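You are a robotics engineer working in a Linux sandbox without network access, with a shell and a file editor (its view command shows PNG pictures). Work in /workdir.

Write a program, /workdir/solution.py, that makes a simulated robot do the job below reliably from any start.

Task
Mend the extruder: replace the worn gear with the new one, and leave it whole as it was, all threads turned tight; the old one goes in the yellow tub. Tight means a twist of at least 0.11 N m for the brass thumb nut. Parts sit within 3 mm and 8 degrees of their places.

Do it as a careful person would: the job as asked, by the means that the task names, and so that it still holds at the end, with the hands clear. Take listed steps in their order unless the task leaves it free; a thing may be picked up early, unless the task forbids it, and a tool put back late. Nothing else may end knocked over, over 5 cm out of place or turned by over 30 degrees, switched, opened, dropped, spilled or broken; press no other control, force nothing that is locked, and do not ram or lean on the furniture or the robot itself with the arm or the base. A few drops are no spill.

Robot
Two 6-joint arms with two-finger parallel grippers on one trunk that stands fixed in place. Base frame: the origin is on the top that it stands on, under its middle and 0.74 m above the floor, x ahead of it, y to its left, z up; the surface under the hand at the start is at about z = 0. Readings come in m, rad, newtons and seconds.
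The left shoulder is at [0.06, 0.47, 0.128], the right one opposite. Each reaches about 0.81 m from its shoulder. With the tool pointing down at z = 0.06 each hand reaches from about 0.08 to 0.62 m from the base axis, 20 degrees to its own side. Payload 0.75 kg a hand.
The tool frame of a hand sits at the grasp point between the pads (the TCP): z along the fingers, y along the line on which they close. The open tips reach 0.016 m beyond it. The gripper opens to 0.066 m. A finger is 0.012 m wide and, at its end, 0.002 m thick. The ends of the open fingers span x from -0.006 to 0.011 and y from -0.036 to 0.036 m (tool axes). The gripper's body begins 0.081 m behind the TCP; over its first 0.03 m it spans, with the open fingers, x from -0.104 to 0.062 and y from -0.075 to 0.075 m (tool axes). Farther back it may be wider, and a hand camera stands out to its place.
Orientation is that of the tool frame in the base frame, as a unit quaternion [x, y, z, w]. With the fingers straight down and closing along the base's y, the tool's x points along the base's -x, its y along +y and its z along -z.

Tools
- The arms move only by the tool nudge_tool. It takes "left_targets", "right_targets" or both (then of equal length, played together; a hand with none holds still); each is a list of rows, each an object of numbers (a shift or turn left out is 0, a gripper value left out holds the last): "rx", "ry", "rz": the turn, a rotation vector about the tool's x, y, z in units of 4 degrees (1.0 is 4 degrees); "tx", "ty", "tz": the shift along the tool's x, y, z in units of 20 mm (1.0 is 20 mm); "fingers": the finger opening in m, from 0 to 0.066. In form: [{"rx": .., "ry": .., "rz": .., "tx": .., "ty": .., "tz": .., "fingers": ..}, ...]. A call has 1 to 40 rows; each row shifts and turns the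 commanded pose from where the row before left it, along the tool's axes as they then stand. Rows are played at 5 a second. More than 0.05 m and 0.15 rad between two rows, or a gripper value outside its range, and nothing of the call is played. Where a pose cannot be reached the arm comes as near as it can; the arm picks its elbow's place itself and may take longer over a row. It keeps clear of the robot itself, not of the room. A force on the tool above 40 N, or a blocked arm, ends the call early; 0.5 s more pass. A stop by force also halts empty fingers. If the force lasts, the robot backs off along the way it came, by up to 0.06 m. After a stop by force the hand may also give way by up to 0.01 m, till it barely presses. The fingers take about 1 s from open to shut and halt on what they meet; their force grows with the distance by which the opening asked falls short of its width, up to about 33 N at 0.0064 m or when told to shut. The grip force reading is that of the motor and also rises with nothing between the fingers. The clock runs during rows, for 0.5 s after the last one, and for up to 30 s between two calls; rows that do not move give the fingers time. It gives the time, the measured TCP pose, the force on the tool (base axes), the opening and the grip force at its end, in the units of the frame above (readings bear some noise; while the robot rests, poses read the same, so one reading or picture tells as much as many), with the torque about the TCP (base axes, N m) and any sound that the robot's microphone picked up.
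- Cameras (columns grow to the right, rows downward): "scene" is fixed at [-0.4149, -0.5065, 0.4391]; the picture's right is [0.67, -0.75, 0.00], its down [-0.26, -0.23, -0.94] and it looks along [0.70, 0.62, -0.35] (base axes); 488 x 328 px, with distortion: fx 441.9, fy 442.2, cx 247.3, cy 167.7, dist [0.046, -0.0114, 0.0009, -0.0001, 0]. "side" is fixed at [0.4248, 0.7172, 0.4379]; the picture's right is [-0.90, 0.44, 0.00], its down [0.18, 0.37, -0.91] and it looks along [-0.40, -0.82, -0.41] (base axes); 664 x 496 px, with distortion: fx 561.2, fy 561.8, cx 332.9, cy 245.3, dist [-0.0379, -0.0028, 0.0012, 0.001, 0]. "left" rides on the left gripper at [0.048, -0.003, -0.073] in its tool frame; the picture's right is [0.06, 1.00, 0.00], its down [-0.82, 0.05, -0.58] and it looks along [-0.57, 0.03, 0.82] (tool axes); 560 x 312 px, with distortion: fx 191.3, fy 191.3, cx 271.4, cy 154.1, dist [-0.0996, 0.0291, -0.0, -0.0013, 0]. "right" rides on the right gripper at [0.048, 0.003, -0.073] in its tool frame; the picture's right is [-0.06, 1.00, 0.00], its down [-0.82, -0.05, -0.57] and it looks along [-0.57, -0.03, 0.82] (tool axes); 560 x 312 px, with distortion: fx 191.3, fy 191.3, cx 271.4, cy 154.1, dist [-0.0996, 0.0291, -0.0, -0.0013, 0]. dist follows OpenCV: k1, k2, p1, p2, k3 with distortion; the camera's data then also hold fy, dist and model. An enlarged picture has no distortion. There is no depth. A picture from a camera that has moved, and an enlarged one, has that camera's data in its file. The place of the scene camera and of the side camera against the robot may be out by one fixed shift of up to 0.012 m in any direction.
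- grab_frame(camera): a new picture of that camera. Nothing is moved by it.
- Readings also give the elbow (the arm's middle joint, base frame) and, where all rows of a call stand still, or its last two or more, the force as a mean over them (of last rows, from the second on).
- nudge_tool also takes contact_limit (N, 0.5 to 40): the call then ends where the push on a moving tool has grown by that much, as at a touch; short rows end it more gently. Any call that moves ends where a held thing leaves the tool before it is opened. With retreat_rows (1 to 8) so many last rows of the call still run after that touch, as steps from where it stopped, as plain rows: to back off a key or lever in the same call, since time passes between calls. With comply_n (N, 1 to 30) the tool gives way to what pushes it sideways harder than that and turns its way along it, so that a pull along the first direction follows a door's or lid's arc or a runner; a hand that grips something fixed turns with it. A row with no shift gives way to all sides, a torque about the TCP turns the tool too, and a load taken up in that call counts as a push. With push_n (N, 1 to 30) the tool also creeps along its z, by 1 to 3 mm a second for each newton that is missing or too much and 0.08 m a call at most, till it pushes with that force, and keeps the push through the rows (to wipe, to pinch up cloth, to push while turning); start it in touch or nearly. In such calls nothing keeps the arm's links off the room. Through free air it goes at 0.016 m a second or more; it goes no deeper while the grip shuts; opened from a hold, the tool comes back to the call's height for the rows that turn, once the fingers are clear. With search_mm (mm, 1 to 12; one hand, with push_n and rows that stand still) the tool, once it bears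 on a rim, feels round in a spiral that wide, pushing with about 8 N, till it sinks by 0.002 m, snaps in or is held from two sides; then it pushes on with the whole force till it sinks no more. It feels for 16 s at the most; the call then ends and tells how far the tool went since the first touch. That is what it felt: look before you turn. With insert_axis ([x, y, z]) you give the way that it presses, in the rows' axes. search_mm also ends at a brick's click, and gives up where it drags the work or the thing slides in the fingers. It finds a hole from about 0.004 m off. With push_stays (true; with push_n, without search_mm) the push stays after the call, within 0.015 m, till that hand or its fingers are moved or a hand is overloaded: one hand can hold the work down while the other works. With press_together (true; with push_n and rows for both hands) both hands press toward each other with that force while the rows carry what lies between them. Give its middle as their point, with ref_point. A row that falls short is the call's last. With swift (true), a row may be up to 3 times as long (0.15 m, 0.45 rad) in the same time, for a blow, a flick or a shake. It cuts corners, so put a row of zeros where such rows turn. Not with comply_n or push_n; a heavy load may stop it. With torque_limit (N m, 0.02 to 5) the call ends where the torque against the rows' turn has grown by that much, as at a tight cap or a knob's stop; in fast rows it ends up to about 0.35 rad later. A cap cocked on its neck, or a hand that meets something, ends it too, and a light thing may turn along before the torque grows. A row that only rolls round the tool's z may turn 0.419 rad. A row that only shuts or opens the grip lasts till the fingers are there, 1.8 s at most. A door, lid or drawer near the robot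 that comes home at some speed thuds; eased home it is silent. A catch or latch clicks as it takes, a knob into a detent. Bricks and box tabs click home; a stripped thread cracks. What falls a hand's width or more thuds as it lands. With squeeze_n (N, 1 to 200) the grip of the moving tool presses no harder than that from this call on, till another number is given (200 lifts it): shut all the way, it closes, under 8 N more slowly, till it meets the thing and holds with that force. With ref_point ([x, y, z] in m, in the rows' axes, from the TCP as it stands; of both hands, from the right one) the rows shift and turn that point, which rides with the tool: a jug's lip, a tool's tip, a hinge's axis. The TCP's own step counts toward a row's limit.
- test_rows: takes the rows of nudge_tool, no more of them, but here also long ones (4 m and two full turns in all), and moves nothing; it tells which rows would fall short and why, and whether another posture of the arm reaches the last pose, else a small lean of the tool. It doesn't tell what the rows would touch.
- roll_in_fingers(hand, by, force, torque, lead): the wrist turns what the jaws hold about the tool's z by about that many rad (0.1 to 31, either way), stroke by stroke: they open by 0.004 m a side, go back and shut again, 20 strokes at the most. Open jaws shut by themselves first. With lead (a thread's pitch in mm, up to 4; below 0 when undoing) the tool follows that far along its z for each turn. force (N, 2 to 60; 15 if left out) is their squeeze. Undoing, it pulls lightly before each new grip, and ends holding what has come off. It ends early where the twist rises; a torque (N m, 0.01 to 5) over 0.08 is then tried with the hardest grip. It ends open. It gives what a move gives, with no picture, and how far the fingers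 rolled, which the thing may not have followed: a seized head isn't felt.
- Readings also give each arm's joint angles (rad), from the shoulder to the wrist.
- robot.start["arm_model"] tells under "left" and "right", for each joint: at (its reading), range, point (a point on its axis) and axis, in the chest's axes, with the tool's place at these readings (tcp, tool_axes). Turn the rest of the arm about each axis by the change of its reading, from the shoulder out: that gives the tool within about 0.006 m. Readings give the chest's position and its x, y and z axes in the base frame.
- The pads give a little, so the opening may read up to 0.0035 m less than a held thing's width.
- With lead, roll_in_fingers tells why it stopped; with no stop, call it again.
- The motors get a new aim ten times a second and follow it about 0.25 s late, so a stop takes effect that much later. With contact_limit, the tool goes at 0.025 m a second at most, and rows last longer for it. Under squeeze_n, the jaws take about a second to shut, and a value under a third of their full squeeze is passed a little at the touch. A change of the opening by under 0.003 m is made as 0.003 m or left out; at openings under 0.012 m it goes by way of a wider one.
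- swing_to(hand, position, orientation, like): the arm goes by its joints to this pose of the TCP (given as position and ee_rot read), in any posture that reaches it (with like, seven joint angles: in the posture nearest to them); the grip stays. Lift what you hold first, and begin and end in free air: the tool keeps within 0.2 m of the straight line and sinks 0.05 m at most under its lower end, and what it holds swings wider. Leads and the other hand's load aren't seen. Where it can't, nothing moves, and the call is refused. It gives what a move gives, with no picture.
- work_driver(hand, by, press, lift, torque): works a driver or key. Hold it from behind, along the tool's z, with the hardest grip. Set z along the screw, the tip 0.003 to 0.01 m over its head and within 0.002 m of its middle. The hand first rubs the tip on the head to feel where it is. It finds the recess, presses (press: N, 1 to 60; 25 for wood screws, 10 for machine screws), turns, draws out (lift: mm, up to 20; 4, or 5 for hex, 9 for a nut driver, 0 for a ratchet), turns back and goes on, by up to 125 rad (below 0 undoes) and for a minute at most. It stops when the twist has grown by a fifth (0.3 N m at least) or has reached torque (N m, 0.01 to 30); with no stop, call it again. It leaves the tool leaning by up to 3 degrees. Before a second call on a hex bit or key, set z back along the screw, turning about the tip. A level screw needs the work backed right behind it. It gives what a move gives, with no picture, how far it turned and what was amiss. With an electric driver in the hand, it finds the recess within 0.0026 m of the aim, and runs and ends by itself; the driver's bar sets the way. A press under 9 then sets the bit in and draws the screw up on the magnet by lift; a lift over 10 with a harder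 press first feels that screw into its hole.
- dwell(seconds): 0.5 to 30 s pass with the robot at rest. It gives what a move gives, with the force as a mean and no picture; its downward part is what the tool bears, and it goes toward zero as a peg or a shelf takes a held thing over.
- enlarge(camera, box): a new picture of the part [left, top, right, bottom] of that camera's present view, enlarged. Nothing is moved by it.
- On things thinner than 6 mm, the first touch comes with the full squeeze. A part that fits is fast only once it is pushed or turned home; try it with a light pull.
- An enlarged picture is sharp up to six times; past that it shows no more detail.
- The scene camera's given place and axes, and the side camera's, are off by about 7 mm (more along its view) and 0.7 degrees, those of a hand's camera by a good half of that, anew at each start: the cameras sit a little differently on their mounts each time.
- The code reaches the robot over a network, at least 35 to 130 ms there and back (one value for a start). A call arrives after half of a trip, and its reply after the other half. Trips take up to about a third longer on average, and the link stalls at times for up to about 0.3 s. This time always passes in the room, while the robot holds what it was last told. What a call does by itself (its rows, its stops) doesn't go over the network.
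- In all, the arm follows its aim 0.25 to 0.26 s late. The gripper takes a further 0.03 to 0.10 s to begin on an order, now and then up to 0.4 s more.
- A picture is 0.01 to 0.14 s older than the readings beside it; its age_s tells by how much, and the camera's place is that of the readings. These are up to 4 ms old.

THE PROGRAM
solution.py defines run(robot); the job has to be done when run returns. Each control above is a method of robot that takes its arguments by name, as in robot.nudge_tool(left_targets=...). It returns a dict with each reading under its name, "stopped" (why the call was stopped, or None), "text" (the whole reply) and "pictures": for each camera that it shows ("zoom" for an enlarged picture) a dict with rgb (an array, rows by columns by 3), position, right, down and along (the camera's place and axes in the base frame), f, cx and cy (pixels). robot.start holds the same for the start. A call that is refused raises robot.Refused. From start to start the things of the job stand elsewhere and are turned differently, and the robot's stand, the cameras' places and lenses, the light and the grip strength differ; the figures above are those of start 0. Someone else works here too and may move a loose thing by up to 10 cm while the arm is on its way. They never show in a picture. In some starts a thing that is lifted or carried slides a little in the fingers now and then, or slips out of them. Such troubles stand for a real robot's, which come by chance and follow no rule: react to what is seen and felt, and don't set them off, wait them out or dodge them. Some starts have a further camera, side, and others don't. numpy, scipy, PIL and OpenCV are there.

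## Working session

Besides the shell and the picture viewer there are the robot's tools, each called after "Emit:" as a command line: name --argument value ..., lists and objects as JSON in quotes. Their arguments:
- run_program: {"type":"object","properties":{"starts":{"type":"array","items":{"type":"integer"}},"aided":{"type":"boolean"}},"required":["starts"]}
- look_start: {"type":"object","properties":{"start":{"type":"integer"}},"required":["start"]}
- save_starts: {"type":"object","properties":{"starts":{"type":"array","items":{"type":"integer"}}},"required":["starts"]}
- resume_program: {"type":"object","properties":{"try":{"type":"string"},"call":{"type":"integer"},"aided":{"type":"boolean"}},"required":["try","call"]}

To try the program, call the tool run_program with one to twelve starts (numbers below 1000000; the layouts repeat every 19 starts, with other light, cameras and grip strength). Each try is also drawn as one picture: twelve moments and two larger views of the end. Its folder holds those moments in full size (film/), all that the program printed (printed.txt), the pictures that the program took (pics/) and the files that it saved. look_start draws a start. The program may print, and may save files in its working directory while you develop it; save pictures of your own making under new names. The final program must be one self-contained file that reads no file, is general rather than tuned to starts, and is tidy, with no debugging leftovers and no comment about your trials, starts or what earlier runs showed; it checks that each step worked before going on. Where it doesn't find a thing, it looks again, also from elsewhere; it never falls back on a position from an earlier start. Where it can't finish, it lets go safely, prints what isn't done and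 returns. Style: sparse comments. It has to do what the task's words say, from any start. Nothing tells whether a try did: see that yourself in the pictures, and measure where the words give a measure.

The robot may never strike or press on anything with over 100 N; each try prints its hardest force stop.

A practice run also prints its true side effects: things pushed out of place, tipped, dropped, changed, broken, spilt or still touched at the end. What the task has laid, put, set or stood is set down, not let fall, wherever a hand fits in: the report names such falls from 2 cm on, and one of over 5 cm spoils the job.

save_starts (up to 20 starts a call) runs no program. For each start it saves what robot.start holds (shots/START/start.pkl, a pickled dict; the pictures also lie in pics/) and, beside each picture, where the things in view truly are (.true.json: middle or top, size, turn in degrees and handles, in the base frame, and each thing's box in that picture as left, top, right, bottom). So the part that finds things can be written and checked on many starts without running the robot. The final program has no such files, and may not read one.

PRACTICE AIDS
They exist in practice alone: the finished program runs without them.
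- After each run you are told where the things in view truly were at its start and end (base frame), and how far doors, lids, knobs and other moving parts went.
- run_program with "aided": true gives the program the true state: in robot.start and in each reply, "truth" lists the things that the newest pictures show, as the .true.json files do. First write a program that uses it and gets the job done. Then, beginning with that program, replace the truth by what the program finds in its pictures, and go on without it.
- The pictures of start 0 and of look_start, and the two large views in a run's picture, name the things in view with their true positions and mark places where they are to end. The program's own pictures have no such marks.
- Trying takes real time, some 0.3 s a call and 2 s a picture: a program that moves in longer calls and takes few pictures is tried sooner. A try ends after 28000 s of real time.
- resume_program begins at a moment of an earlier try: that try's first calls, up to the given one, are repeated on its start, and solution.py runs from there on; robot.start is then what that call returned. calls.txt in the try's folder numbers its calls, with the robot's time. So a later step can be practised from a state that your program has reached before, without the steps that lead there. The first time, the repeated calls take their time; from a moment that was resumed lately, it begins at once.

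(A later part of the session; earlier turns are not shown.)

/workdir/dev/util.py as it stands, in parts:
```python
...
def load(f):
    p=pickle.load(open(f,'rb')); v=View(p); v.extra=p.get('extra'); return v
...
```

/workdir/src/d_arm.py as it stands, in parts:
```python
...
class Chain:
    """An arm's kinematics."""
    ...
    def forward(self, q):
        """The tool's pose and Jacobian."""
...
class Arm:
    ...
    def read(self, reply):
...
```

Emit:
run_program --starts '[45,41,39]'

```text
start 45: the program ran to its end; ended at 184 s after 96 calls; force stops 0; side effects: none; picture: runs/020_start45/film.png
truly, at the start (base frame, m): extruder motor middle [0.206, 0.009, 0.053], turned -80.0 degrees; idler lever middle [0.201, -0.008, 0.06], turned -80.0 degrees; aluminium spacer middle [0.188, 0.022, 0.06], turned -80.0 degrees; heat sink middle [0.206, 0.009, 0.076], turned -80.0 degrees; cooling fan middle [0.206, 0.009, 0.087], turned -80.0 degrees; fan guard middle [0.206, 0.009, 0.095], turned -80.0 degrees; new gear middle [0.219, 0.229, 0.012], turned -123.0 degrees; brass thumb nut middle [0.188, 0.022, 0.104], turned -80.0 degrees; brass thumb nut middle [0.224, -0.003, 0.104], turned -80.0 degrees; worn gear middle [0.206, 0.009, 0.06], turned -80.0 degrees; yellow tub top [0.24, -0.193, 0.004], turned -87.0 degrees; extruder leaflet middle [0.5, -0.042, 0.133], turned -87.0 degrees; yellow tub middle [0.24, -0.193, 0.015], turned -87.0 degrees; spare part dish middle [0.219, 0.229, 0.006], turned -123.0 degrees; teal t-shirt middle [0.407, -0.502, 0.048], its own corners (two of the hem, then the upper outer ends) [[0.313, -0.511, 0.007], [0.417, -0.484, 0.006], [0.326, -0.632, 0.016], [0.338, -0.443, 0.005]], the middle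 of its top edge [0.517, -0.535, 0.009], 12% lying open
truly, at the end (base frame, m): extruder motor middle [0.206, 0.009, 0.053], turned -80.0 degrees; idler lever middle [0.201, -0.008, 0.06], turned -80.0 degrees; aluminium spacer middle [0.188, 0.022, 0.06], turned -80.0 degrees; heat sink middle [0.206, 0.009, 0.076], turned -80.0 degrees; cooling fan middle [0.206, 0.009, 0.087], turned -80.0 degrees; fan guard middle [0.206, 0.009, 0.095], turned -80.0 degrees; new gear middle [0.219, 0.229, 0.012], turned -123.0 degrees; brass thumb nut middle [0.188, 0.022, 0.104], turned -80.0 degrees; brass thumb nut middle [0.224, -0.003, 0.104], turned -80.0 degrees; worn gear middle [0.206, 0.009, 0.06], turned -80.0 degrees; yellow tub top [0.24, -0.193, 0.004], turned -87.0 degrees; spare part dish middle [0.219, 0.229, 0.006], turned -123.0 degrees; teal t-shirt middle [0.407, -0.502, 0.048], its own corners (two of the hem, then the upper outer ends) [[0.313, -0.511, 0.007], [0.417, -0.484, 0.006], [0.326, -0.632, 0.016], [0.338, -0.443, 0.005]], the middle of its top edge [0.517, -0.535, 0.009], 12% lying open; yellow tub middle [0.24, -0.193, 0.015], turned -87.0 degrees; wash basket middle [0.415, -0.525, 0.043], turned -90.0 degrees

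start 41: the program ran to its end; ended at 177 s after 96 calls; force stops 0; side effects: none; picture: runs/020_start41/film.png
truly, at the start (base frame, m): extruder motor middle [0.287, -0.065, 0.053], turned -71.0 degrees; idler lever middle [0.285, -0.082, 0.06], turned -71.0 degrees; aluminium spacer middle [0.268, -0.055, 0.06], turned -71.0 degrees; heat sink middle [0.287, -0.065, 0.076], turned -71.0 degrees; cooling fan middle [0.287, -0.065, 0.087], turned -71.0 degrees; fan guard middle [0.287, -0.065, 0.095], turned -71.0 degrees; new gear middle [0.246, 0.238, 0.012], turned -81.0 degrees; brass thumb nut middle [0.268, -0.055, 0.104], turned -71.0 degrees; brass thumb nut middle [0.307, -0.075, 0.104], turned -71.0 degrees; worn gear middle [0.287, -0.065, 0.06], turned -71.0 degrees; yellow tub top [0.334, -0.257, 0.004], turned -96.0 degrees; yellow tub middle [0.334, -0.257, 0.015], turned -96.0 degrees; extruder leaflet middle [0.506, 0.058, 0.133], turned -84.0 degrees; spare part dish middle [0.246, 0.238, 0.006], turned -81.0 degrees; teal t-shirt middle [0.407, -0.552, 0.048], its own corners (two of the hem, then the upper outer ends) [[0.313, -0.56, 0.007], [0.418, -0.533, 0.006], [0.327, -0.681, 0.016], [0.338, -0.493, 0.005]], the middle of its top edge [0.518, -0.585, 0.009], 12% lying open; wash basket middle [0.415, -0.575, 0.043], turned -90.0 degrees
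truly, at the end (base frame, m): extruder motor middle [0.287, -0.065, 0.053], turned -71.0 degrees; idler lever middle [0.285, -0.082, 0.06], turned -71.0 degrees; aluminium spacer middle [0.268, -0.055, 0.06], turned -71.0 degrees; heat sink middle [0.287, -0.065, 0.076], turned -71.0 degrees; cooling fan middle [0.287, -0.065, 0.087], turned -71.0 degrees; fan guard middle [0.287, -0.065, 0.095], turned -71.0 degrees; new gear middle [0.246, 0.238, 0.012], turned -81.0 degrees; brass thumb nut middle [0.268, -0.055, 0.104], turned -71.0 degrees; brass thumb nut middle [0.307, -0.075, 0.104], turned -71.0 degrees; worn gear middle [0.287, -0.065, 0.06], turned -71.0 degrees; yellow tub top [0.334, -0.257, 0.004], turned -96.0 degrees; spare part dish middle [0.246, 0.238, 0.006], turned -81.0 degrees; yellow tub middle [0.334, -0.257, 0.015], turned -96.0 degrees; teal t-shirt middle [0.407, -0.552, 0.048], its own corners (two of the hem, then the upper outer ends) [[0.313, -0.56, 0.007], [0.418, -0.533, 0.006], [0.327, -0.681, 0.016], [0.338, -0.493, 0.005]], the middle of its top edge [0.518, -0.585, 0.009], 12% lying open; wash basket middle [0.415, -0.575, 0.043], turned -90.0 degrees

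start 39: the program ran to its end; ended at 177 s after 96 calls; force stops 0; side effects: none; picture: runs/020_start39/film.png
truly, at the start (base frame, m): extruder motor middle [0.153, -0.081, 0.053], turned -45.0 degrees; idler lever middle [0.159, -0.097, 0.06], turned -45.0 degrees; aluminium spacer middle [0.131, -0.081, 0.06], turned -45.0 degrees; heat sink middle [0.153, -0.081, 0.076], turned -45.0 degrees; cooling fan middle [0.153, -0.081, 0.087], turned -45.0 degrees; fan guard middle [0.153, -0.081, 0.095], turned -45.0 degrees; new gear middle [0.348, 0.275, 0.012], turned -91.0 degrees; brass thumb nut middle [0.131, -0.081, 0.104], turned -45.0 degrees; brass thumb nut middle [0.175, -0.081, 0.104], turned -45.0 degrees; yellow tub top [0.313, -0.285, 0.004], turned -99.0 degrees; yellow tub middle [0.313, -0.285, 0.015], turned -99.0 degrees; extruder leaflet middle [0.585, -0.052, 0.133], turned -93.0 degrees; spare part dish middle [0.348, 0.275, 0.006], turned -91.0 degrees; teal t-shirt middle [0.507, -0.552, 0.048], its own corners (two of the hem, then the upper outer ends) [[0.413, -0.56, 0.007], [0.518, -0.533, 0.006], [0.427, -0.681, 0.016], [0.438, -0.493, 0.005]], the middle of its top edge [0.618, -0.584, 0.009], 12% lying open; wash basket middle [0.515, -0.575, 0.043], turned -90.0 degrees
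truly, at the end (base frame, m): extruder motor middle [0.153, -0.081, 0.053], turned -45.0 degrees; idler lever middle [0.159, -0.097, 0.06], turned -45.0 degrees; aluminium spacer middle [0.131, -0.081, 0.06], turned -45.0 degrees; heat sink middle [0.153, -0.081, 0.076], turned -45.0 degrees; cooling fan middle [0.153, -0.081, 0.087], turned -45.0 degrees; fan guard middle [0.153, -0.081, 0.095], turned -45.0 degrees; new gear middle [0.348, 0.275, 0.012], turned -91.0 degrees; brass thumb nut middle [0.131, -0.081, 0.104], turned -45.0 degrees; brass thumb nut middle [0.175, -0.081, 0.104], turned -45.0 degrees; yellow tub top [0.313, -0.285, 0.004], turned -99.0 degrees; yellow tub middle [0.313, -0.285, 0.015], turned -99.0 degrees; spare part dish middle [0.348, 0.275, 0.006], turned -91.0 degrees; teal t-shirt middle [0.507, -0.552, 0.048], its own corners (two of the hem, then the upper outer ends) [[0.413, -0.56, 0.007], [0.518, -0.533, 0.006], [0.427, -0.681, 0.016], [0.438, -0.493, 0.005]], the middle of its top edge [0.618, -0.584, 0.009], 12% lying open; wash basket middle [0.515, -0.575, 0.043], turned -90.0 degrees
```

```bash
cd /workdir && python3 - <<'EOF'
import pickle,numpy as np
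np.set_printoptions(precision=1,suppress=True,linewidth=200,formatter={'float':lambda x:'%6.1f'%x})
for s,side in ((45,'left'),(41,'right')):
    L=[l for l in pickle.load(open(f'runs/020_start{s}/log.pkl','rb')) if l[0]==side]
    c0=L[0][3]; print(s,side); t0=0
    for _,tag,t,c,q,raw in L:
        print('%-3s %4.1f'%(tag,t-t0),(c-c0)[1:2]*1000,(q-c0)*1000); t0=t
EOF
```

```text
45 left
A   14.8 [   0.0] [  -4.9   36.8   -2.1   -3.3    3.1   -5.9]
A    1.4 [   0.0] [  -4.9   44.3  -14.6   -4.5    6.4   -6.0]
Ad   1.6 [   0.0] [  -4.0   43.3  -13.4   -4.5    6.2   -5.1]
A    1.5 [   0.0] [  -4.5   37.8   -9.0   -4.5    7.3   -5.5]
A    1.6 [   0.0] [  -4.1   33.0   -1.7   -4.5    4.9   -6.8]
Ad   1.6 [   0.0] [  -4.8   29.0    4.9   -1.2   -0.0   -7.3]
A    1.4 [   0.0] [  -7.1   34.7   -1.4   -6.1    4.0   -8.2]
A    1.5 [   0.0] [  -4.3   39.5   -9.9   -6.1    7.8   -5.4]
Ad   1.6 [   0.0] [  -4.5   37.4   -7.3   -4.5    6.1   -7.2]
A    1.5 [   0.0] [  -4.9   33.8   -1.3   -4.5    3.7   -7.5]
A    1.4 [   0.0] [  -6.8   35.8   -4.1   -4.5    4.5   -9.4]
Ad   1.7 [   0.0] [  -6.3   34.6   -2.3   -4.5    3.8   -9.0]
B    2.8 [   0.0] [  -9.4   36.0   -6.8   -1.2    4.7  -10.4]
B    2.8 [   0.0] [  -6.7   38.7  -12.0   -0.5   11.6   -7.7]
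Bd   1.7 [   0.0] [  -6.4   37.7  -10.7   -0.5   11.4   -7.4]
B    2.8 [   0.0] [  -5.8   32.4    2.6   -4.0   -1.6   -6.9]
B    2.9 [   0.0] [  -6.3   39.2  -13.1   -3.3   11.7  -10.1]
Bd   1.6 [   0.0] [  -6.0   38.2  -11.8   -3.3   11.5   -9.9]
B    2.9 [   0.0] [  -3.9   42.6  -15.8   -4.5    9.4   -7.8]
B    2.9 [   0.0] [  -6.6   36.1   -5.2   -2.2    8.6  -10.4]
Bd   1.6 [   0.0] [  -6.3   35.4   -4.9   -2.2    8.9  -10.1]
C    4.0 [  12.0] [  -5.6   37.5  -10.1   -5.0   11.6  -11.0]
C    4.1 [  12.0] [  -5.7   36.7  -17.5   -7.9   12.1   -9.7]
C    4.1 [  12.0] [  -4.1   39.8  -18.1   -5.6   12.8   -9.7]
C    4.0 [  12.0] [  -3.9   38.8  -20.1   -3.0    9.2   -7.7]
C    4.1 [  12.0] [  -3.5   32.7   -8.2   -5.6   10.1   -4.6]
C    4.0 [  12.0] [  -2.7   30.3   -5.7   -5.1    7.2   -6.6]
D    1.5 [   4.0] [  -6.8   35.3   -0.6  -10.5    3.3   -8.0]
D    0.8 [   3.0] [  -5.2   34.8   -0.2   -9.9    7.8   -9.3]
D    0.9 [   2.0] [  -5.0   34.7   -0.7   -9.9    8.4   -9.1]
D    0.8 [   1.0] [  -4.5   34.1   -0.7   -4.8   12.8   -8.4]
D    0.9 [   0.0] [  -5.2   34.7   -3.3   -2.7   10.9   -9.0]
D    0.8 [  -1.0] [  -4.9   34.9   -4.0   -2.7   11.4   -8.8]
D    0.9 [  -2.0] [  -4.1   34.9   -4.6   -2.7   12.0   -7.9]
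D    0.8 [  -3.0] [  -2.4   33.2   -2.7   -2.2    8.9   -6.2]
D    0.9 [  -4.0] [  -1.8   29.1   -1.5   -0.2    0.8   -5.6]
D    0.8 [  -5.0] [   1.1   26.5    1.8   -0.2   -0.0   -2.7]
D    0.9 [  -6.0] [   1.5   25.9    2.4   -0.2   -0.0   -2.3]
D    0.8 [  -7.0] [   2.8   23.5    5.9   -0.2   -1.1   -0.9]
D    0.9 [  -8.0] [   4.4   24.4    4.2    2.5    0.2    3.5]
D    0.8 [  -9.0] [   5.5   24.6    3.2    2.5    1.0    4.7]
D    0.9 [ -10.0] [   7.3   23.5    4.8    4.2   -0.8    6.4]
D    0.8 [ -11.0] [   7.2   20.9    6.3    9.0   -3.2    6.5]
D    0.9 [ -12.0] [   7.4   20.8    6.1    9.0   -2.9    6.7]
41 right
A   98.3 [   0.0] [  -3.4   28.7    7.1   -4.2    2.9   -5.9]
A    1.4 [   0.0] [  -8.1   35.9   -2.0   -2.0    8.0   -7.6]
Ad   1.5 [   0.0] [  -7.0   35.3   -1.4   -2.0    8.0   -9.4]
A    1.5 [   0.0] [  -7.5   37.3   -8.3   -0.3   11.7   -7.0]
A    1.4 [   0.0] [  -7.6   37.7   -3.9   -0.3    6.9   -7.2]
Ad   1.5 [   0.0] [  -7.1   37.0   -3.4   -0.3    7.1   -6.6]
A    1.4 [   0.0] [  -4.6   31.3    5.8   -4.9   -3.0   -4.2]
A    1.3 [   0.0] [  -7.8   37.5   -3.8   -2.0    8.2   -5.8]
Ad   1.6 [   0.0] [  -8.0   35.8   -1.5   -0.3    6.4   -5.9]
A    1.4 [   0.0] [  -7.3   35.9   -5.0   -1.0    5.5   -5.3]
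A    1.3 [   0.0] [  -7.2   37.9   -5.8   -0.3    8.7   -5.1]
Ad   1.6 [   0.0] [  -6.8   37.3   -5.2   -0.3    8.6   -4.8]
B    2.8 [   0.0] [  -4.9   34.6   -0.3   -0.5   -0.8  -10.1]
B    2.7 [   0.0] [  -2.8   31.0    5.7   -0.9   -0.4   -0.8]
Bd   1.6 [   0.0] [  -2.5   30.4    6.3   -0.9   -0.4   -0.4]
B    2.7 [   0.0] [  -4.8   36.1    0.6   -4.3    1.9  -10.1]
B    2.8 [   0.0] [  -3.7   30.7    6.1   -1.0   -0.6   -8.9]
Bd   1.6 [   0.0] [  -3.2   30.0    7.3   -1.0   -1.0   -8.3]
B    2.8 [   0.0] [  -1.9   31.3    5.6   -3.8   -1.1   -7.2]
B    2.7 [   0.0] [  -4.1   40.6   -6.1   -0.3    6.3   -9.2]
Bd   1.6 [   0.0] [  -3.5   40.3   -6.3   -0.3    6.7   -8.6]
C    4.1 [  12.0] [  -1.4   42.3  -11.4   -5.9    8.9   -3.9]
C    3.9 [  12.0] [  -2.5   41.0  -10.8   -6.1    2.4   -5.0]
C    4.0 [  12.0] [  -0.6   35.9  -10.4   -7.7    8.2   -3.2]
C    4.0 [  12.0] [  -3.4   40.2   -3.4   -6.3    5.8   -3.1]
C    3.9 [  12.0] [  -6.1   35.9  -11.7   -5.0   10.0  -12.9]
C    4.0 [  12.0] [  -0.1   33.2   -6.4   -4.9    7.4   -6.9]
D    1.4 [   4.0] [  -4.5   38.7   -0.3  -10.8    4.9  -11.5]
D    0.8 [   3.0] [  -2.5   36.2    3.6   -9.2    2.3   -7.9]
D    0.7 [   2.0] [  -0.4   34.5    5.6   -9.1    2.0   -5.7]
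D    0.8 [   1.0] [   1.7   35.4    3.8   -9.1    2.9   -3.6]
D    0.8 [   0.0] [   2.9   33.3    6.1   -4.2   -0.8   -2.4]
D    0.8 [  -1.0] [   1.4   31.1    7.3   -0.9   -2.0   -3.7]
D    0.8 [  -2.0] [   1.9   30.0    8.7   -0.9   -2.4   -3.3]
D    0.7 [  -3.0] [   2.1   29.9    8.2   -0.9   -1.7   -3.1]
D    0.8 [  -4.0] [   3.5   30.6    7.7   -3.0    2.0   -1.7]
D    0.8 [  -5.0] [   3.7   29.4    8.9   -2.5   -0.8   -1.5]
D    0.8 [  -6.0] [   4.5   29.4    8.9    3.5   -2.7   -0.6]
D    0.7 [  -7.0] [   5.6   27.3    9.2    4.0   -3.7    0.5]
D    0.8 [  -8.0] [   6.0   27.1    9.3    4.0   -3.5    0.9]
D    0.8 [  -9.0] [   9.7   26.7    9.2    4.0   -3.1    3.0]
D    0.7 [ -10.0] [   9.9   26.6    8.7    4.0   -2.5    3.2]
D    0.8 [ -11.0] [   9.7   27.2    7.2    8.4   -2.3    3.2]
D    0.8 [ -12.0] [  10.6   24.2   10.5    7.7   -7.1    4.0]
```

```bash
cd /workdir && ls shots 2>/dev/null | head -3; python3 - <<'EOF'
exec(open('dev/util.py').read())
np.set_printoptions(precision=1,suppress=True,linewidth=200,formatter={'float':lambda x:'%6.1f'%x})
st=pickle.load(open(sorted(glob.glob('shots/*/start.pkl'))[0],'rb'))
for s,side in ((45,'left'),(41,'right'),(39,'right')):
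    ch=Chain(st,side)
    L=[l for l in pickle.load(open(f'runs/020_start{s}/log.pkl','rb')) if l[0]==side]
    c0=L[0][3]; print(s,side); t0=0; T0=ch.forward(L[0][4])[0]
    for _,tag,t,c,q,raw in L[:27]:
        T=ch.forward(q)[0]
        print('%-3s %5.1f'%(tag,t),T[:3,3]-T0[:3,3],1000*Rotation.from_matrix(T[:3,:3]@T0[:3,:3].T).as_rotvec(),(raw-q)*1000)
EOF
```

```text
0
1
10
45 left
A    14.8 [   0.0    0.0    0.0] [   0.0    0.0    0.0] [   0.1    1.4   -2.1   -0.1    1.2   -0.3]
A    16.2 [   0.9   -2.0    0.2] [  -1.2   -1.6   -0.0] [   0.2   -0.0    0.4    1.1    0.8   -0.2]
Ad   17.8 [   0.4   -1.9    0.3] [  -1.2   -1.6   -0.0] [  -0.7    0.9   -0.8    1.1    1.0    0.9]
A    19.3 [   0.2   -0.5    1.6] [  -1.2   -1.6   -0.0] [  -0.3    0.5   -2.2    1.1    1.9   -0.7]
A    20.9 [  -0.3    0.6    1.7] [  -1.2   -1.6   -1.6] [  -0.6    0.3   -0.5    1.1   -0.6    0.6]
Ad   22.5 [  -0.8    1.0    1.6] [  -4.4    0.8   -1.6] [   2.0    1.3   -2.0   -0.2    2.3    1.1]
A    23.9 [   1.4    0.9    0.8] [   0.4   -2.8   -0.0] [   0.4    2.5   -2.7    0.7    1.2   -0.0]
A    25.4 [   0.5   -0.6    1.1] [   0.4   -2.8   -0.0] [  -0.4    0.8    0.7    0.7   -0.5   -2.8]
Ad   27.0 [   0.2   -0.4    1.3] [  -1.2   -1.6   -1.6] [  -0.2    0.9   -1.8   -0.9   -0.8    1.0]
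A    28.5 [   0.1    0.5    1.2] [  -1.2   -1.6   -1.6] [   0.2    1.5   -0.8   -0.9    0.6   -0.7]
A    29.9 [   1.1    0.3    1.1] [  -1.2   -1.6   -1.6] [   0.1    1.5   -2.1   -0.9    0.8    0.2]
Ad   31.6 [   0.8    0.5    1.1] [  -1.2   -1.6   -1.6] [  -0.4    2.6   -1.9   -0.9    1.4    0.7]
B    34.4 [   1.8    0.0    1.8] [  -4.4    0.8    0.0] [   0.7    1.3   -0.4   -2.2    0.6    1.2]
B    37.2 [   0.4   -0.2    2.1] [  -0.4    2.8    0.0] [  -0.0   -0.4   -1.2    0.2    0.7   -0.5]
Bd   38.9 [   0.2   -0.0    2.2] [  -0.4    2.8    0.0] [  -0.3    0.6   -0.4    0.1   -0.1   -0.8]
B    41.7 [   0.5    0.4    0.7] [  -4.0   -2.0   -0.0] [  -0.9    0.9   -2.7    0.6    1.8    0.7]
B    44.6 [   0.8   -0.3    2.2] [  -0.0    0.0   -2.8] [  -0.4   -0.9   -0.1   -0.1   -0.5    0.9]
Bd   46.2 [   0.6   -0.1    2.3] [  -0.0    0.0   -2.8] [   1.3    0.1    0.7   -0.1   -0.2    0.6]
B    49.1 [   0.3   -1.7    1.4] [  -1.2   -1.6   -2.8] [  -0.8   -0.3   -0.4    1.1   -0.2   -0.4]
B    52.0 [   0.4    0.7    1.3] [   1.2    1.6   -2.8] [  -0.1    1.2   -2.0   -1.2    0.7    1.2]
Bd   53.6 [   0.2    0.8    1.5] [   1.2    1.6   -2.8] [   1.5    1.8   -1.3   -1.2    0.4    0.9]
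C    57.6 [   0.6    0.3    2.1] [   1.6   -1.2   -4.4] [   0.8    0.8   -1.0   -0.4    0.7   -0.2]
C    61.7 [   1.6   -0.7    4.7] [  -4.9   -6.3   -2.8] [   1.0    1.6   -2.6    1.5    2.1    0.5]
C    65.8 [   0.5   -1.2    3.4] [  -2.4   -3.2   -4.4] [   1.4   -1.5   -0.1    0.2   -0.6    0.4]
C    69.8 [   0.2   -2.4    4.5] [  -9.6   -2.7   -2.8] [   1.2    1.5   -1.0   -0.4    2.1    1.5]
C    73.9 [  -0.3    0.4    3.8] [  -2.4   -3.2   -0.0] [   0.8    0.6   -3.0    0.2    1.2   -1.6]
C    77.9 [  -0.8    0.3    4.2] [  -5.2   -3.5   -2.8] [   0.9    0.0   -0.4   -0.3   -2.0    0.3]
41 right
A    98.3 [   0.0    0.0    0.0] [   0.0    0.0    0.0] [   0.2    0.8   -0.5    0.8    1.6   -0.6]
A    99.7 [   2.0    0.6   -0.7] [  -2.4    3.2   -2.8] [   0.8    0.5   -0.3   -1.5   -0.5   -0.8]
Ad  101.2 [   1.5    0.6   -0.6] [  -2.4    3.2   -0.0] [  -0.2    0.1   -0.9   -1.5   -0.5    1.0]
A   102.7 [   1.6    1.3    0.5] [  -0.9    4.4   -2.8] [   0.2    1.1   -3.1   -1.1    1.8    0.6]
A   104.1 [   1.7    1.4   -1.0] [  -0.9    4.4   -2.8] [   0.4   -1.3    1.5   -0.1   -2.4    0.7]
Ad  105.6 [   1.4    1.3   -0.8] [  -0.9    4.4   -2.8] [  -0.2   -0.6    1.0   -0.1   -2.6    0.2]
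A   107.0 [   1.1    1.3   -0.9] [   4.0   -2.0   -2.8] [  -0.7    0.1   -1.2    1.5    0.5   -0.2]
A   108.3 [   2.0    1.0   -0.9] [  -2.5    3.1   -4.4] [   0.6   -1.1    1.4    0.5   -0.7    1.3]
Ad  109.9 [   1.7    0.9   -0.8] [  -0.9    4.4   -4.4] [   0.7    0.6   -0.9   -1.1    1.0    1.5]
A   111.3 [   1.8    1.8    0.2] [   3.2    2.4   -4.4] [   0.1   -0.5   -0.3   -2.5   -1.0    0.8]
A   112.6 [   1.5    1.5   -0.5] [  -0.9    4.4   -4.4] [  -0.1   -1.5    0.5   -1.1   -1.2    0.7]
Ad  114.2 [   1.3    1.4   -0.4] [  -0.9    4.4   -4.4] [  -0.4   -0.9   -0.2   -0.1   -1.2    0.3]
B   117.0 [   0.7    2.4   -0.6] [   6.0    2.1    2.8] [  -0.3    1.8   -2.1    0.1    1.2   -1.4]
B   119.7 [  -0.6    1.3   -0.7] [   3.2    2.4   -4.4] [  -0.5    0.4   -1.0   -0.5    0.9   -0.7]
Bd  121.3 [  -0.8    1.2   -0.6] [   3.2    2.4   -4.4] [   0.2    1.0    0.3   -0.5   -0.1   -1.0]
B   124.0 [   1.2    1.6   -1.6] [   0.0    0.0    2.8] [  -0.4    0.3   -1.0    0.8    0.6   -0.4]
B   126.8 [  -0.2    1.1   -0.7] [   3.2    2.5    2.8] [   0.5    0.7    0.5   -0.5    0.0    0.4]
Bd  128.4 [  -0.5    1.0   -0.7] [   3.2    2.5    2.8] [  -0.1   -0.6    1.3   -0.5    0.5   -0.1]
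B   131.2 [  -0.4    1.4   -0.8] [   2.8   -0.4    2.8] [  -0.3    0.2   -1.0    0.3    0.6    0.7]
B   133.9 [   0.3    2.6   -1.7] [  -0.8    4.4    2.8] [   0.8   -0.2    0.8   -1.1    0.2    0.8]
Bd  135.5 [  -0.0    2.6   -1.5] [  -0.8    4.4    2.8] [   0.2    0.1    0.9   -1.1   -0.2    0.2]
C   139.6 [   0.3    3.2   -0.9] [  -1.6   -1.2    0.0] [  -0.9    0.2    0.0   -0.6   -1.5   -0.6]
C   143.5 [   1.2    4.1   -0.5] [   5.2   -3.5    0.0] [   0.3   -0.6   -0.6    0.6    0.1    0.6]
C   147.5 [   0.2    2.8    1.8] [   3.7   -4.8    0.0] [  -1.6    0.5   -0.9    1.2   -0.7   -0.3]
C   151.5 [   1.0    1.9   -2.3] [  -4.4   -0.9   -2.8] [   0.1    0.2    1.1    0.9    0.7   -1.4]
C   155.4 [   2.1    2.1    2.2] [   4.0   -1.9    4.4] [   0.8    0.5   -0.6   -0.5   -0.5    1.5]
C   159.4 [  -0.8    2.3    1.9] [   4.0   -1.9    4.4] [  -0.2    0.2   -1.0   -0.5    0.1    0.5]
39 right
A    98.3 [   0.0    0.0    0.0] [   0.0    0.0    0.0] [   1.0    1.8   -0.8   -2.0   -0.0    0.0]
A    99.7 [   0.5    0.1    0.1] [  -0.0    0.0   -0.0] [  -0.1   -1.2    1.1    1.0   -0.9   -1.0]
Ad  101.2 [  -0.1   -0.2    0.2] [   0.4    2.8   -2.8] [   0.1    0.3    0.1    0.2   -0.9   -1.8]
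A   102.8 [   0.8    0.9   -1.4] [  -2.4    3.2   -2.8] [   0.0   -0.1   -0.6    0.7   -0.6   -0.8]
A   104.1 [   1.1    0.7   -1.4] [  -5.2    3.5   -1.2] [   0.5    1.0   -0.7    1.2    0.6    1.3]
Ad  105.7 [   0.8    0.6   -1.1] [  -4.9    6.3   -2.8] [   1.2    0.3   -0.2   -1.6   -0.7    0.2]
A   107.0 [   1.1    0.3   -0.9] [   0.4    2.8   -2.8] [  -0.8   -1.0    1.5    0.2   -2.1    0.3]
A   108.4 [   0.9    0.3   -0.7] [   1.9    4.0   -2.8] [  -0.5    0.2    0.4   -0.4    0.1    0.6]
Ad  110.0 [   0.6    0.1   -0.5] [   3.2    2.4   -2.8] [   0.5    0.6   -0.8    0.7    1.4   -0.4]
A   111.3 [   0.9    2.0   -1.5] [  -5.2    3.5   -2.8] [  -0.7   -1.8    2.6    1.2   -3.9    0.5]
A   112.7 [   1.4    0.9   -0.3] [   0.4    2.8   -2.8] [  -0.6   -2.7    2.9    0.2   -2.7    0.6]
Ad  114.2 [   0.8    0.7   -0.1] [   1.9    4.0   -2.8] [   1.0   -0.3    1.7   -0.4   -0.8    0.1]
B   117.0 [   1.2    1.4   -0.9] [  -3.2   -2.4   -2.8] [  -0.8   -1.8    2.8    1.3   -0.3    0.5]
B   119.8 [   1.0    1.0   -1.0] [   1.6    1.2   -7.2] [   1.1   -1.2    0.2   -0.6    0.2   -0.1]
Bd  121.3 [   0.7    0.9   -0.8] [  -0.0   -0.0   -5.6] [  -0.2   -1.4    3.2    1.0   -1.8    0.3]
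B   124.1 [   0.2    1.0   -1.1] [  -1.6   -1.2    0.0] [   0.1   -0.1   -0.7    0.6    1.6    1.1]
B   127.1 [   0.1    0.7   -1.2] [  -1.6   -1.2   -2.8] [   0.1   -0.9    0.9    0.6   -1.3   -0.7]
Bd  128.6 [  -0.8    0.5   -0.7] [   1.6    1.2   -2.8] [  -0.3   -0.2   -0.2    1.4    0.5   -1.1]
B   131.4 [   0.2    0.7   -1.2] [  -3.7    4.7   -5.6] [  -0.6    0.0    1.8    0.5   -0.8   -1.3]
B   134.2 [  -0.2    1.4   -1.3] [  -3.2   -2.4    1.6] [   0.3   -0.1   -1.3   -0.7    2.0   -1.0]
Bd  135.7 [  -0.4    1.2   -1.2] [  -3.2   -2.4    1.6] [   0.1    0.9   -1.5    1.2    2.3   -1.2]
C   139.7 [   1.1    0.8    0.2] [  -0.0   -0.0   -5.6] [   0.7   -1.6    2.8   -2.0   -1.2   -0.9]
C   143.7 [   0.9   -0.1   -0.8] [  -2.8    0.4   -2.8] [  -0.3   -0.1    1.0    1.5   -1.8   -1.1]
C   147.9 [   1.2    0.7   -0.2] [  -1.6   -1.2    1.6] [   0.3   -0.3    0.5    0.7    0.6   -1.1]
C   151.8 [   1.1    0.3   -0.4] [  -1.6   -1.2   -2.8] [   0.3   -0.6   -0.9   -0.4    0.2   -1.4]
C   155.8 [   1.5    1.0    1.2] [   2.8   -0.4    1.6] [   0.6   -0.8    1.8    0.5   -1.3    0.2]
C   159.8 [   0.8    0.4    0.2] [   1.2   -1.6    0.0] [  -0.1    0.6   -0.3    0.2    0.3   -1.1]
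```

```bash
cd /workdir && for s in 38 39 40 41 44 45; do echo $s; grep -A2 "release" runs/019_start$s/printed.txt | grep " p[0-9]" | tail -4 | cut -c10-150; done; grep -H "new gear FAIL\|new gear ok" runs/019_start*/printed.txt | grep "n [234][0-9] " | cut -c11-140; python3 -c "
import pickle,glob
d=pickle.load(open(sorted(glob.glob('runs/019_start39/p*.pkl'))[-1],'rb'))
for t in d['truth']: print(t)
" | grep -i "nut\|thread" | cut -c1-400
```

```text
38
  p073 new gear ok sh 0.91 n 82 (193.4 -1.7 54.5 y139.2 t0.7) d [1.05 0.42 0.6  0.02 0.04 0.  ]
  p080 heat sink ok sh 0.83 n 169 (194.9 -2.0 70.1 y137.1 t0.6) d [-0.75 -0.74 -1.57  0.16  0.23  0.2 ]
  p087 fan ok sh 0.98 n 98 (195.2 -1.8 81.7 y137.1 t0.5) d [ 0.47 -0.36 -1.55 -0.04  0.38  0.16]
  p094 guard ok sh 0.91 n 148 (194.4 -1.3 91.7 y136.9 t1.0) d [-0.13  0.34 -0.78  0.05  0.58  0.12]
39
  p072 new gear ok sh 0.94 n 85 (151.7 -84.4 52.8 y134.7 t0.3) d [-0.71 -0.39  0.62  0.08 -0.04 -0.  ]
  p079 heat sink ok sh 0.86 n 175 (150.9 -83.8 70.4 y134.6 t0.3) d [ 0.56  0.04 -0.44  0.14  0.36  0.12]
  p095 fan ok sh 0.94 n 94 (151.5 -83.8 82.2 y134.6 t0.2) d [-0.42 -0.43 -0.03 -0.13 -0.07 -0.02]
  p117 guard ok sh 0.96 n 155 (150.7 -83.9 91.5 y134.6 t1.0) d [-0.72  0.12 -0.37  0.01  0.51  0.1 ]
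40
  p076 new gear ok sh 0.98 n 88 (237.6 -91.5 52.9 y56.3 t0.3) d [-0.83  0.1   0.45  0.14 -0.03  0.  ]
  p083 heat sink ok sh 0.90 n 184 (238.4 -91.0 70.4 y56.3 t0.2) d [ 0.42  0.07 -0.73  0.05  0.21  0.05]
  p090 fan ok sh 0.96 n 96 (238.4 -90.8 82.7 y56.3 t0.2) d [ 0.65 -0.13 -0.2   0.07  0.15 -0.05]
  p100 guard ok sh 0.98 n 159 (238.2 -90.6 92.4 y56.3 t0.3) d [-0.49  0.23  0.31 -0.09 -0.22 -0.02]
41
  p072 new gear ok sh 0.94 n 85 (293.5 -60.5 52.7 y111.9 t0.7) d [-0.65 -0.25 -0.24 -0.01 -0.06 -0.  ]
  p079 heat sink ok sh 0.92 n 187 (293.3 -60.8 70.1 y111.9 t0.5) d [-0.33  0.4  -1.53 -0.13  0.24  0.12]
  p086 fan ok sh 0.90 n 90 (293.1 -59.8 81.9 y112.0 t0.5) d [ 1.34 -0.23 -1.68  0.02  0.57  0.35]
  p099 guard ok sh 0.90 n 145 (292.0 -60.6 91.6 y111.7 t1.2) d [-1.07  1.18 -1.27  0.36  0.58 -0.13]
44
  p067 new gear ok sh 0.91 n 81 (205.0 11.5 50.8 y78.2 t0.5) d [-0.39 -0.42 -2.42 -0.23  0.18  0.  ]
  p074 heat sink ok sh 0.82 n 168 (204.1 11.9 70.6 y78.0 t0.4) d [-0.57 -0.14 -0.73  0.2  -0.18 -0.24]
  p081 fan ok sh 0.98 n 98 (204.0 12.2 82.3 y78.4 t0.4) d [ 0.    0.14 -0.68  0.2  -0.24  0.02]
  p088 guard ok sh 0.99 n 161 (204.2 12.1 92.2 y78.2 t0.4) d [ 0.27 -0.68 -0.36  0.24  0.27  0.16]
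45
  p067 new gear FAIL sh 0.62 n 56 (228.5 6.7 54.6 y103.0 t0.4) d [-9.14 -3.18  0.47 -0.01 -0.13  0.  ]
  p074 heat sink FAIL sh 0.63 n 128 (221.6 19.0 73.0 y100.9 t0.4) d [ 2.02 -0.12 -0.1   0.38  0.39 -0.08]
  p081 fan ok sh 0.73 n 73 (223.5 14.9 85.1 y102.5 t1.6) d [-1.24 -0.4   0.52 -0.01  0.67 -0.4 ]
  p091 guard ok sh 0.90 n 146 (216.5 4.0 96.4 y97.0 t1.1) d [-8.48  8.19  2.02 -0.14  1.43 -5.73]
tart38/printed.txt: 476 c284  p069 new gear ok sh 1.00 n 42 (288.7 295.9 35.2 y4.4 t0.0) d [-0.    0.03 -0.39 -0.01 -0.01  0.  ]
tart38/printed.txt: 484 c289  p071 new gear FAIL sh 0.67 n 29 (193.7 -2.6 71.3 y33.9 t1.2) d [-0.12 -0.06  0.32  0.02 -0.    0.  ]
tart39/printed.txt: 393 c239  p063 new gear ok sh 1.00 n 43 (348.9 271.3 35.8 y-1.8 t0.7) d [ 0.22 -0.07 -0.26 -0.   -0.01  0.  ]
tart39/printed.txt: 399 c242   p064 new gear ok sh 1.00 n 43 (294.7 -14.3 125.6 y-1.6 t0.7) d [ 0.05 -0.   -0.1   0.   -0.    0.  
tart39/printed.txt: 429 c262   p068 new gear ok sh 1.00 n 46 (293.0 -20.8 22.8 y-1.3 t0.7) d [-0.11  0.18 -0.61  0.    0.02  0.  ]
tart39/printed.txt: 436 c267  p070 new gear ok sh 1.00 n 46 (151.5 -82.6 76.4 y20.2 t0.7) d [-0.13  0.17 -0.45 -0.01  0.02  0.  ]
tart40/printed.txt: 420 c272  p067 new gear ok sh 1.00 n 46 (225.4 162.6 33.5 y51.5 t0.5) d [ 0.11 -0.17 -0.19 -0.01  0.   -0.  ]
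tart40/printed.txt: 426 c275   p068 new gear ok sh 1.00 n 44 (115.3 -73.7 125.3 y-1.2 t0.3) d [-0.11 -0.05 -0.14 -0.01 -0.    0.  
tart40/printed.txt: 457 c295   p072 new gear ok sh 1.00 n 44 (117.2 -76.6 25.8 y-1.2 t0.4) d [ 0.32  0.48 -0.61  0.02 -0.   -0.  ]
tart40/printed.txt: 463 c300  p074 new gear ok sh 1.00 n 43 (237.7 -90.5 74.7 y22.0 t0.2) d [ 0.03  0.11 -0.1   0.    0.    0.  ]
tart41/printed.txt: 440 c281  p063 new gear ok sh 1.00 n 44 (244.9 243.2 38.5 y10.0 t0.3) d [ 0.05  0.03 -0.2  -0.01 -0.   -0.  ]
tart41/printed.txt: 446 c284   p064 new gear ok sh 1.00 n 44 (174.6 0.5 122.5 y-45.9 t0.7) d [-0.01 -0.04 -0.05 -0.    0.    0.  ]
tart41/printed.txt: 474 c302   p068 new gear ok sh 1.00 n 43 (178.5 2.7 23.8 y-46.1 t0.6) d [-0.69  1.02 -0.14  0.01 -0.01 -0.  ]
tart41/printed.txt: 482 c307  p070 new gear ok sh 1.00 n 44 (293.3 -61.2 75.7 y25.1 t0.7) d [ 0.04  0.08 -0.14  0.01 -0.   -0.  ]
tart44/printed.txt: 412 c259  p063 new gear ok sh 1.00 n 44 (155.5 187.3 35.3 y16.6 t0.4) d [ 0.14  0.06 -0.6  -0.02 -0.01  0.  ]
tart44/printed.txt: 418 c264  p065 new gear FAIL sh 0.73 n 32 (205.9 11.3 72.6 y19.2 t0.2) d [ 0.12  0.05  0.21  0.01  0.01 -0.  ]
tart45/printed.txt: 473 c287  p063 new gear ok sh 1.00 n 45 (229.7 234.3 36.1 y58.2 t0.2) d [-0.13 -0.56 -0.39 -0.01  0.01 -0.  ]
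tart45/printed.txt: 480 c292  p065 new gear FAIL sh 0.70 n 31 (223.8 17.3 73.3 y68.2 t0.5) d [-0.16  0.08  0.07 -0.01 -0.02  0.  ]
tart46/printed.txt: 399 c246  p063 new gear ok sh 1.00 n 45 (130.0 227.9 37.1 y81.8 t0.3) d [-0.46 -0.22 -0.46 -0.01  0.01  0.  ]
{'name': 'brass thumb nut', 'centre': [0.131, -0.084, 0.105], 'size': [0.02, 0.02, 0.013], 'yaw': 168.0, 'tilt': 0, 'foot_top_z': [0.098, 0.111]}
{'name': 'brass thumb nut', 'centre': [0.174, -0.085, 0.104], 'size': [0.02, 0.02, 0.013], 'yaw': -87.0, 'tilt': 0, 'foot_top_z': [0.098, 0.111]}
```

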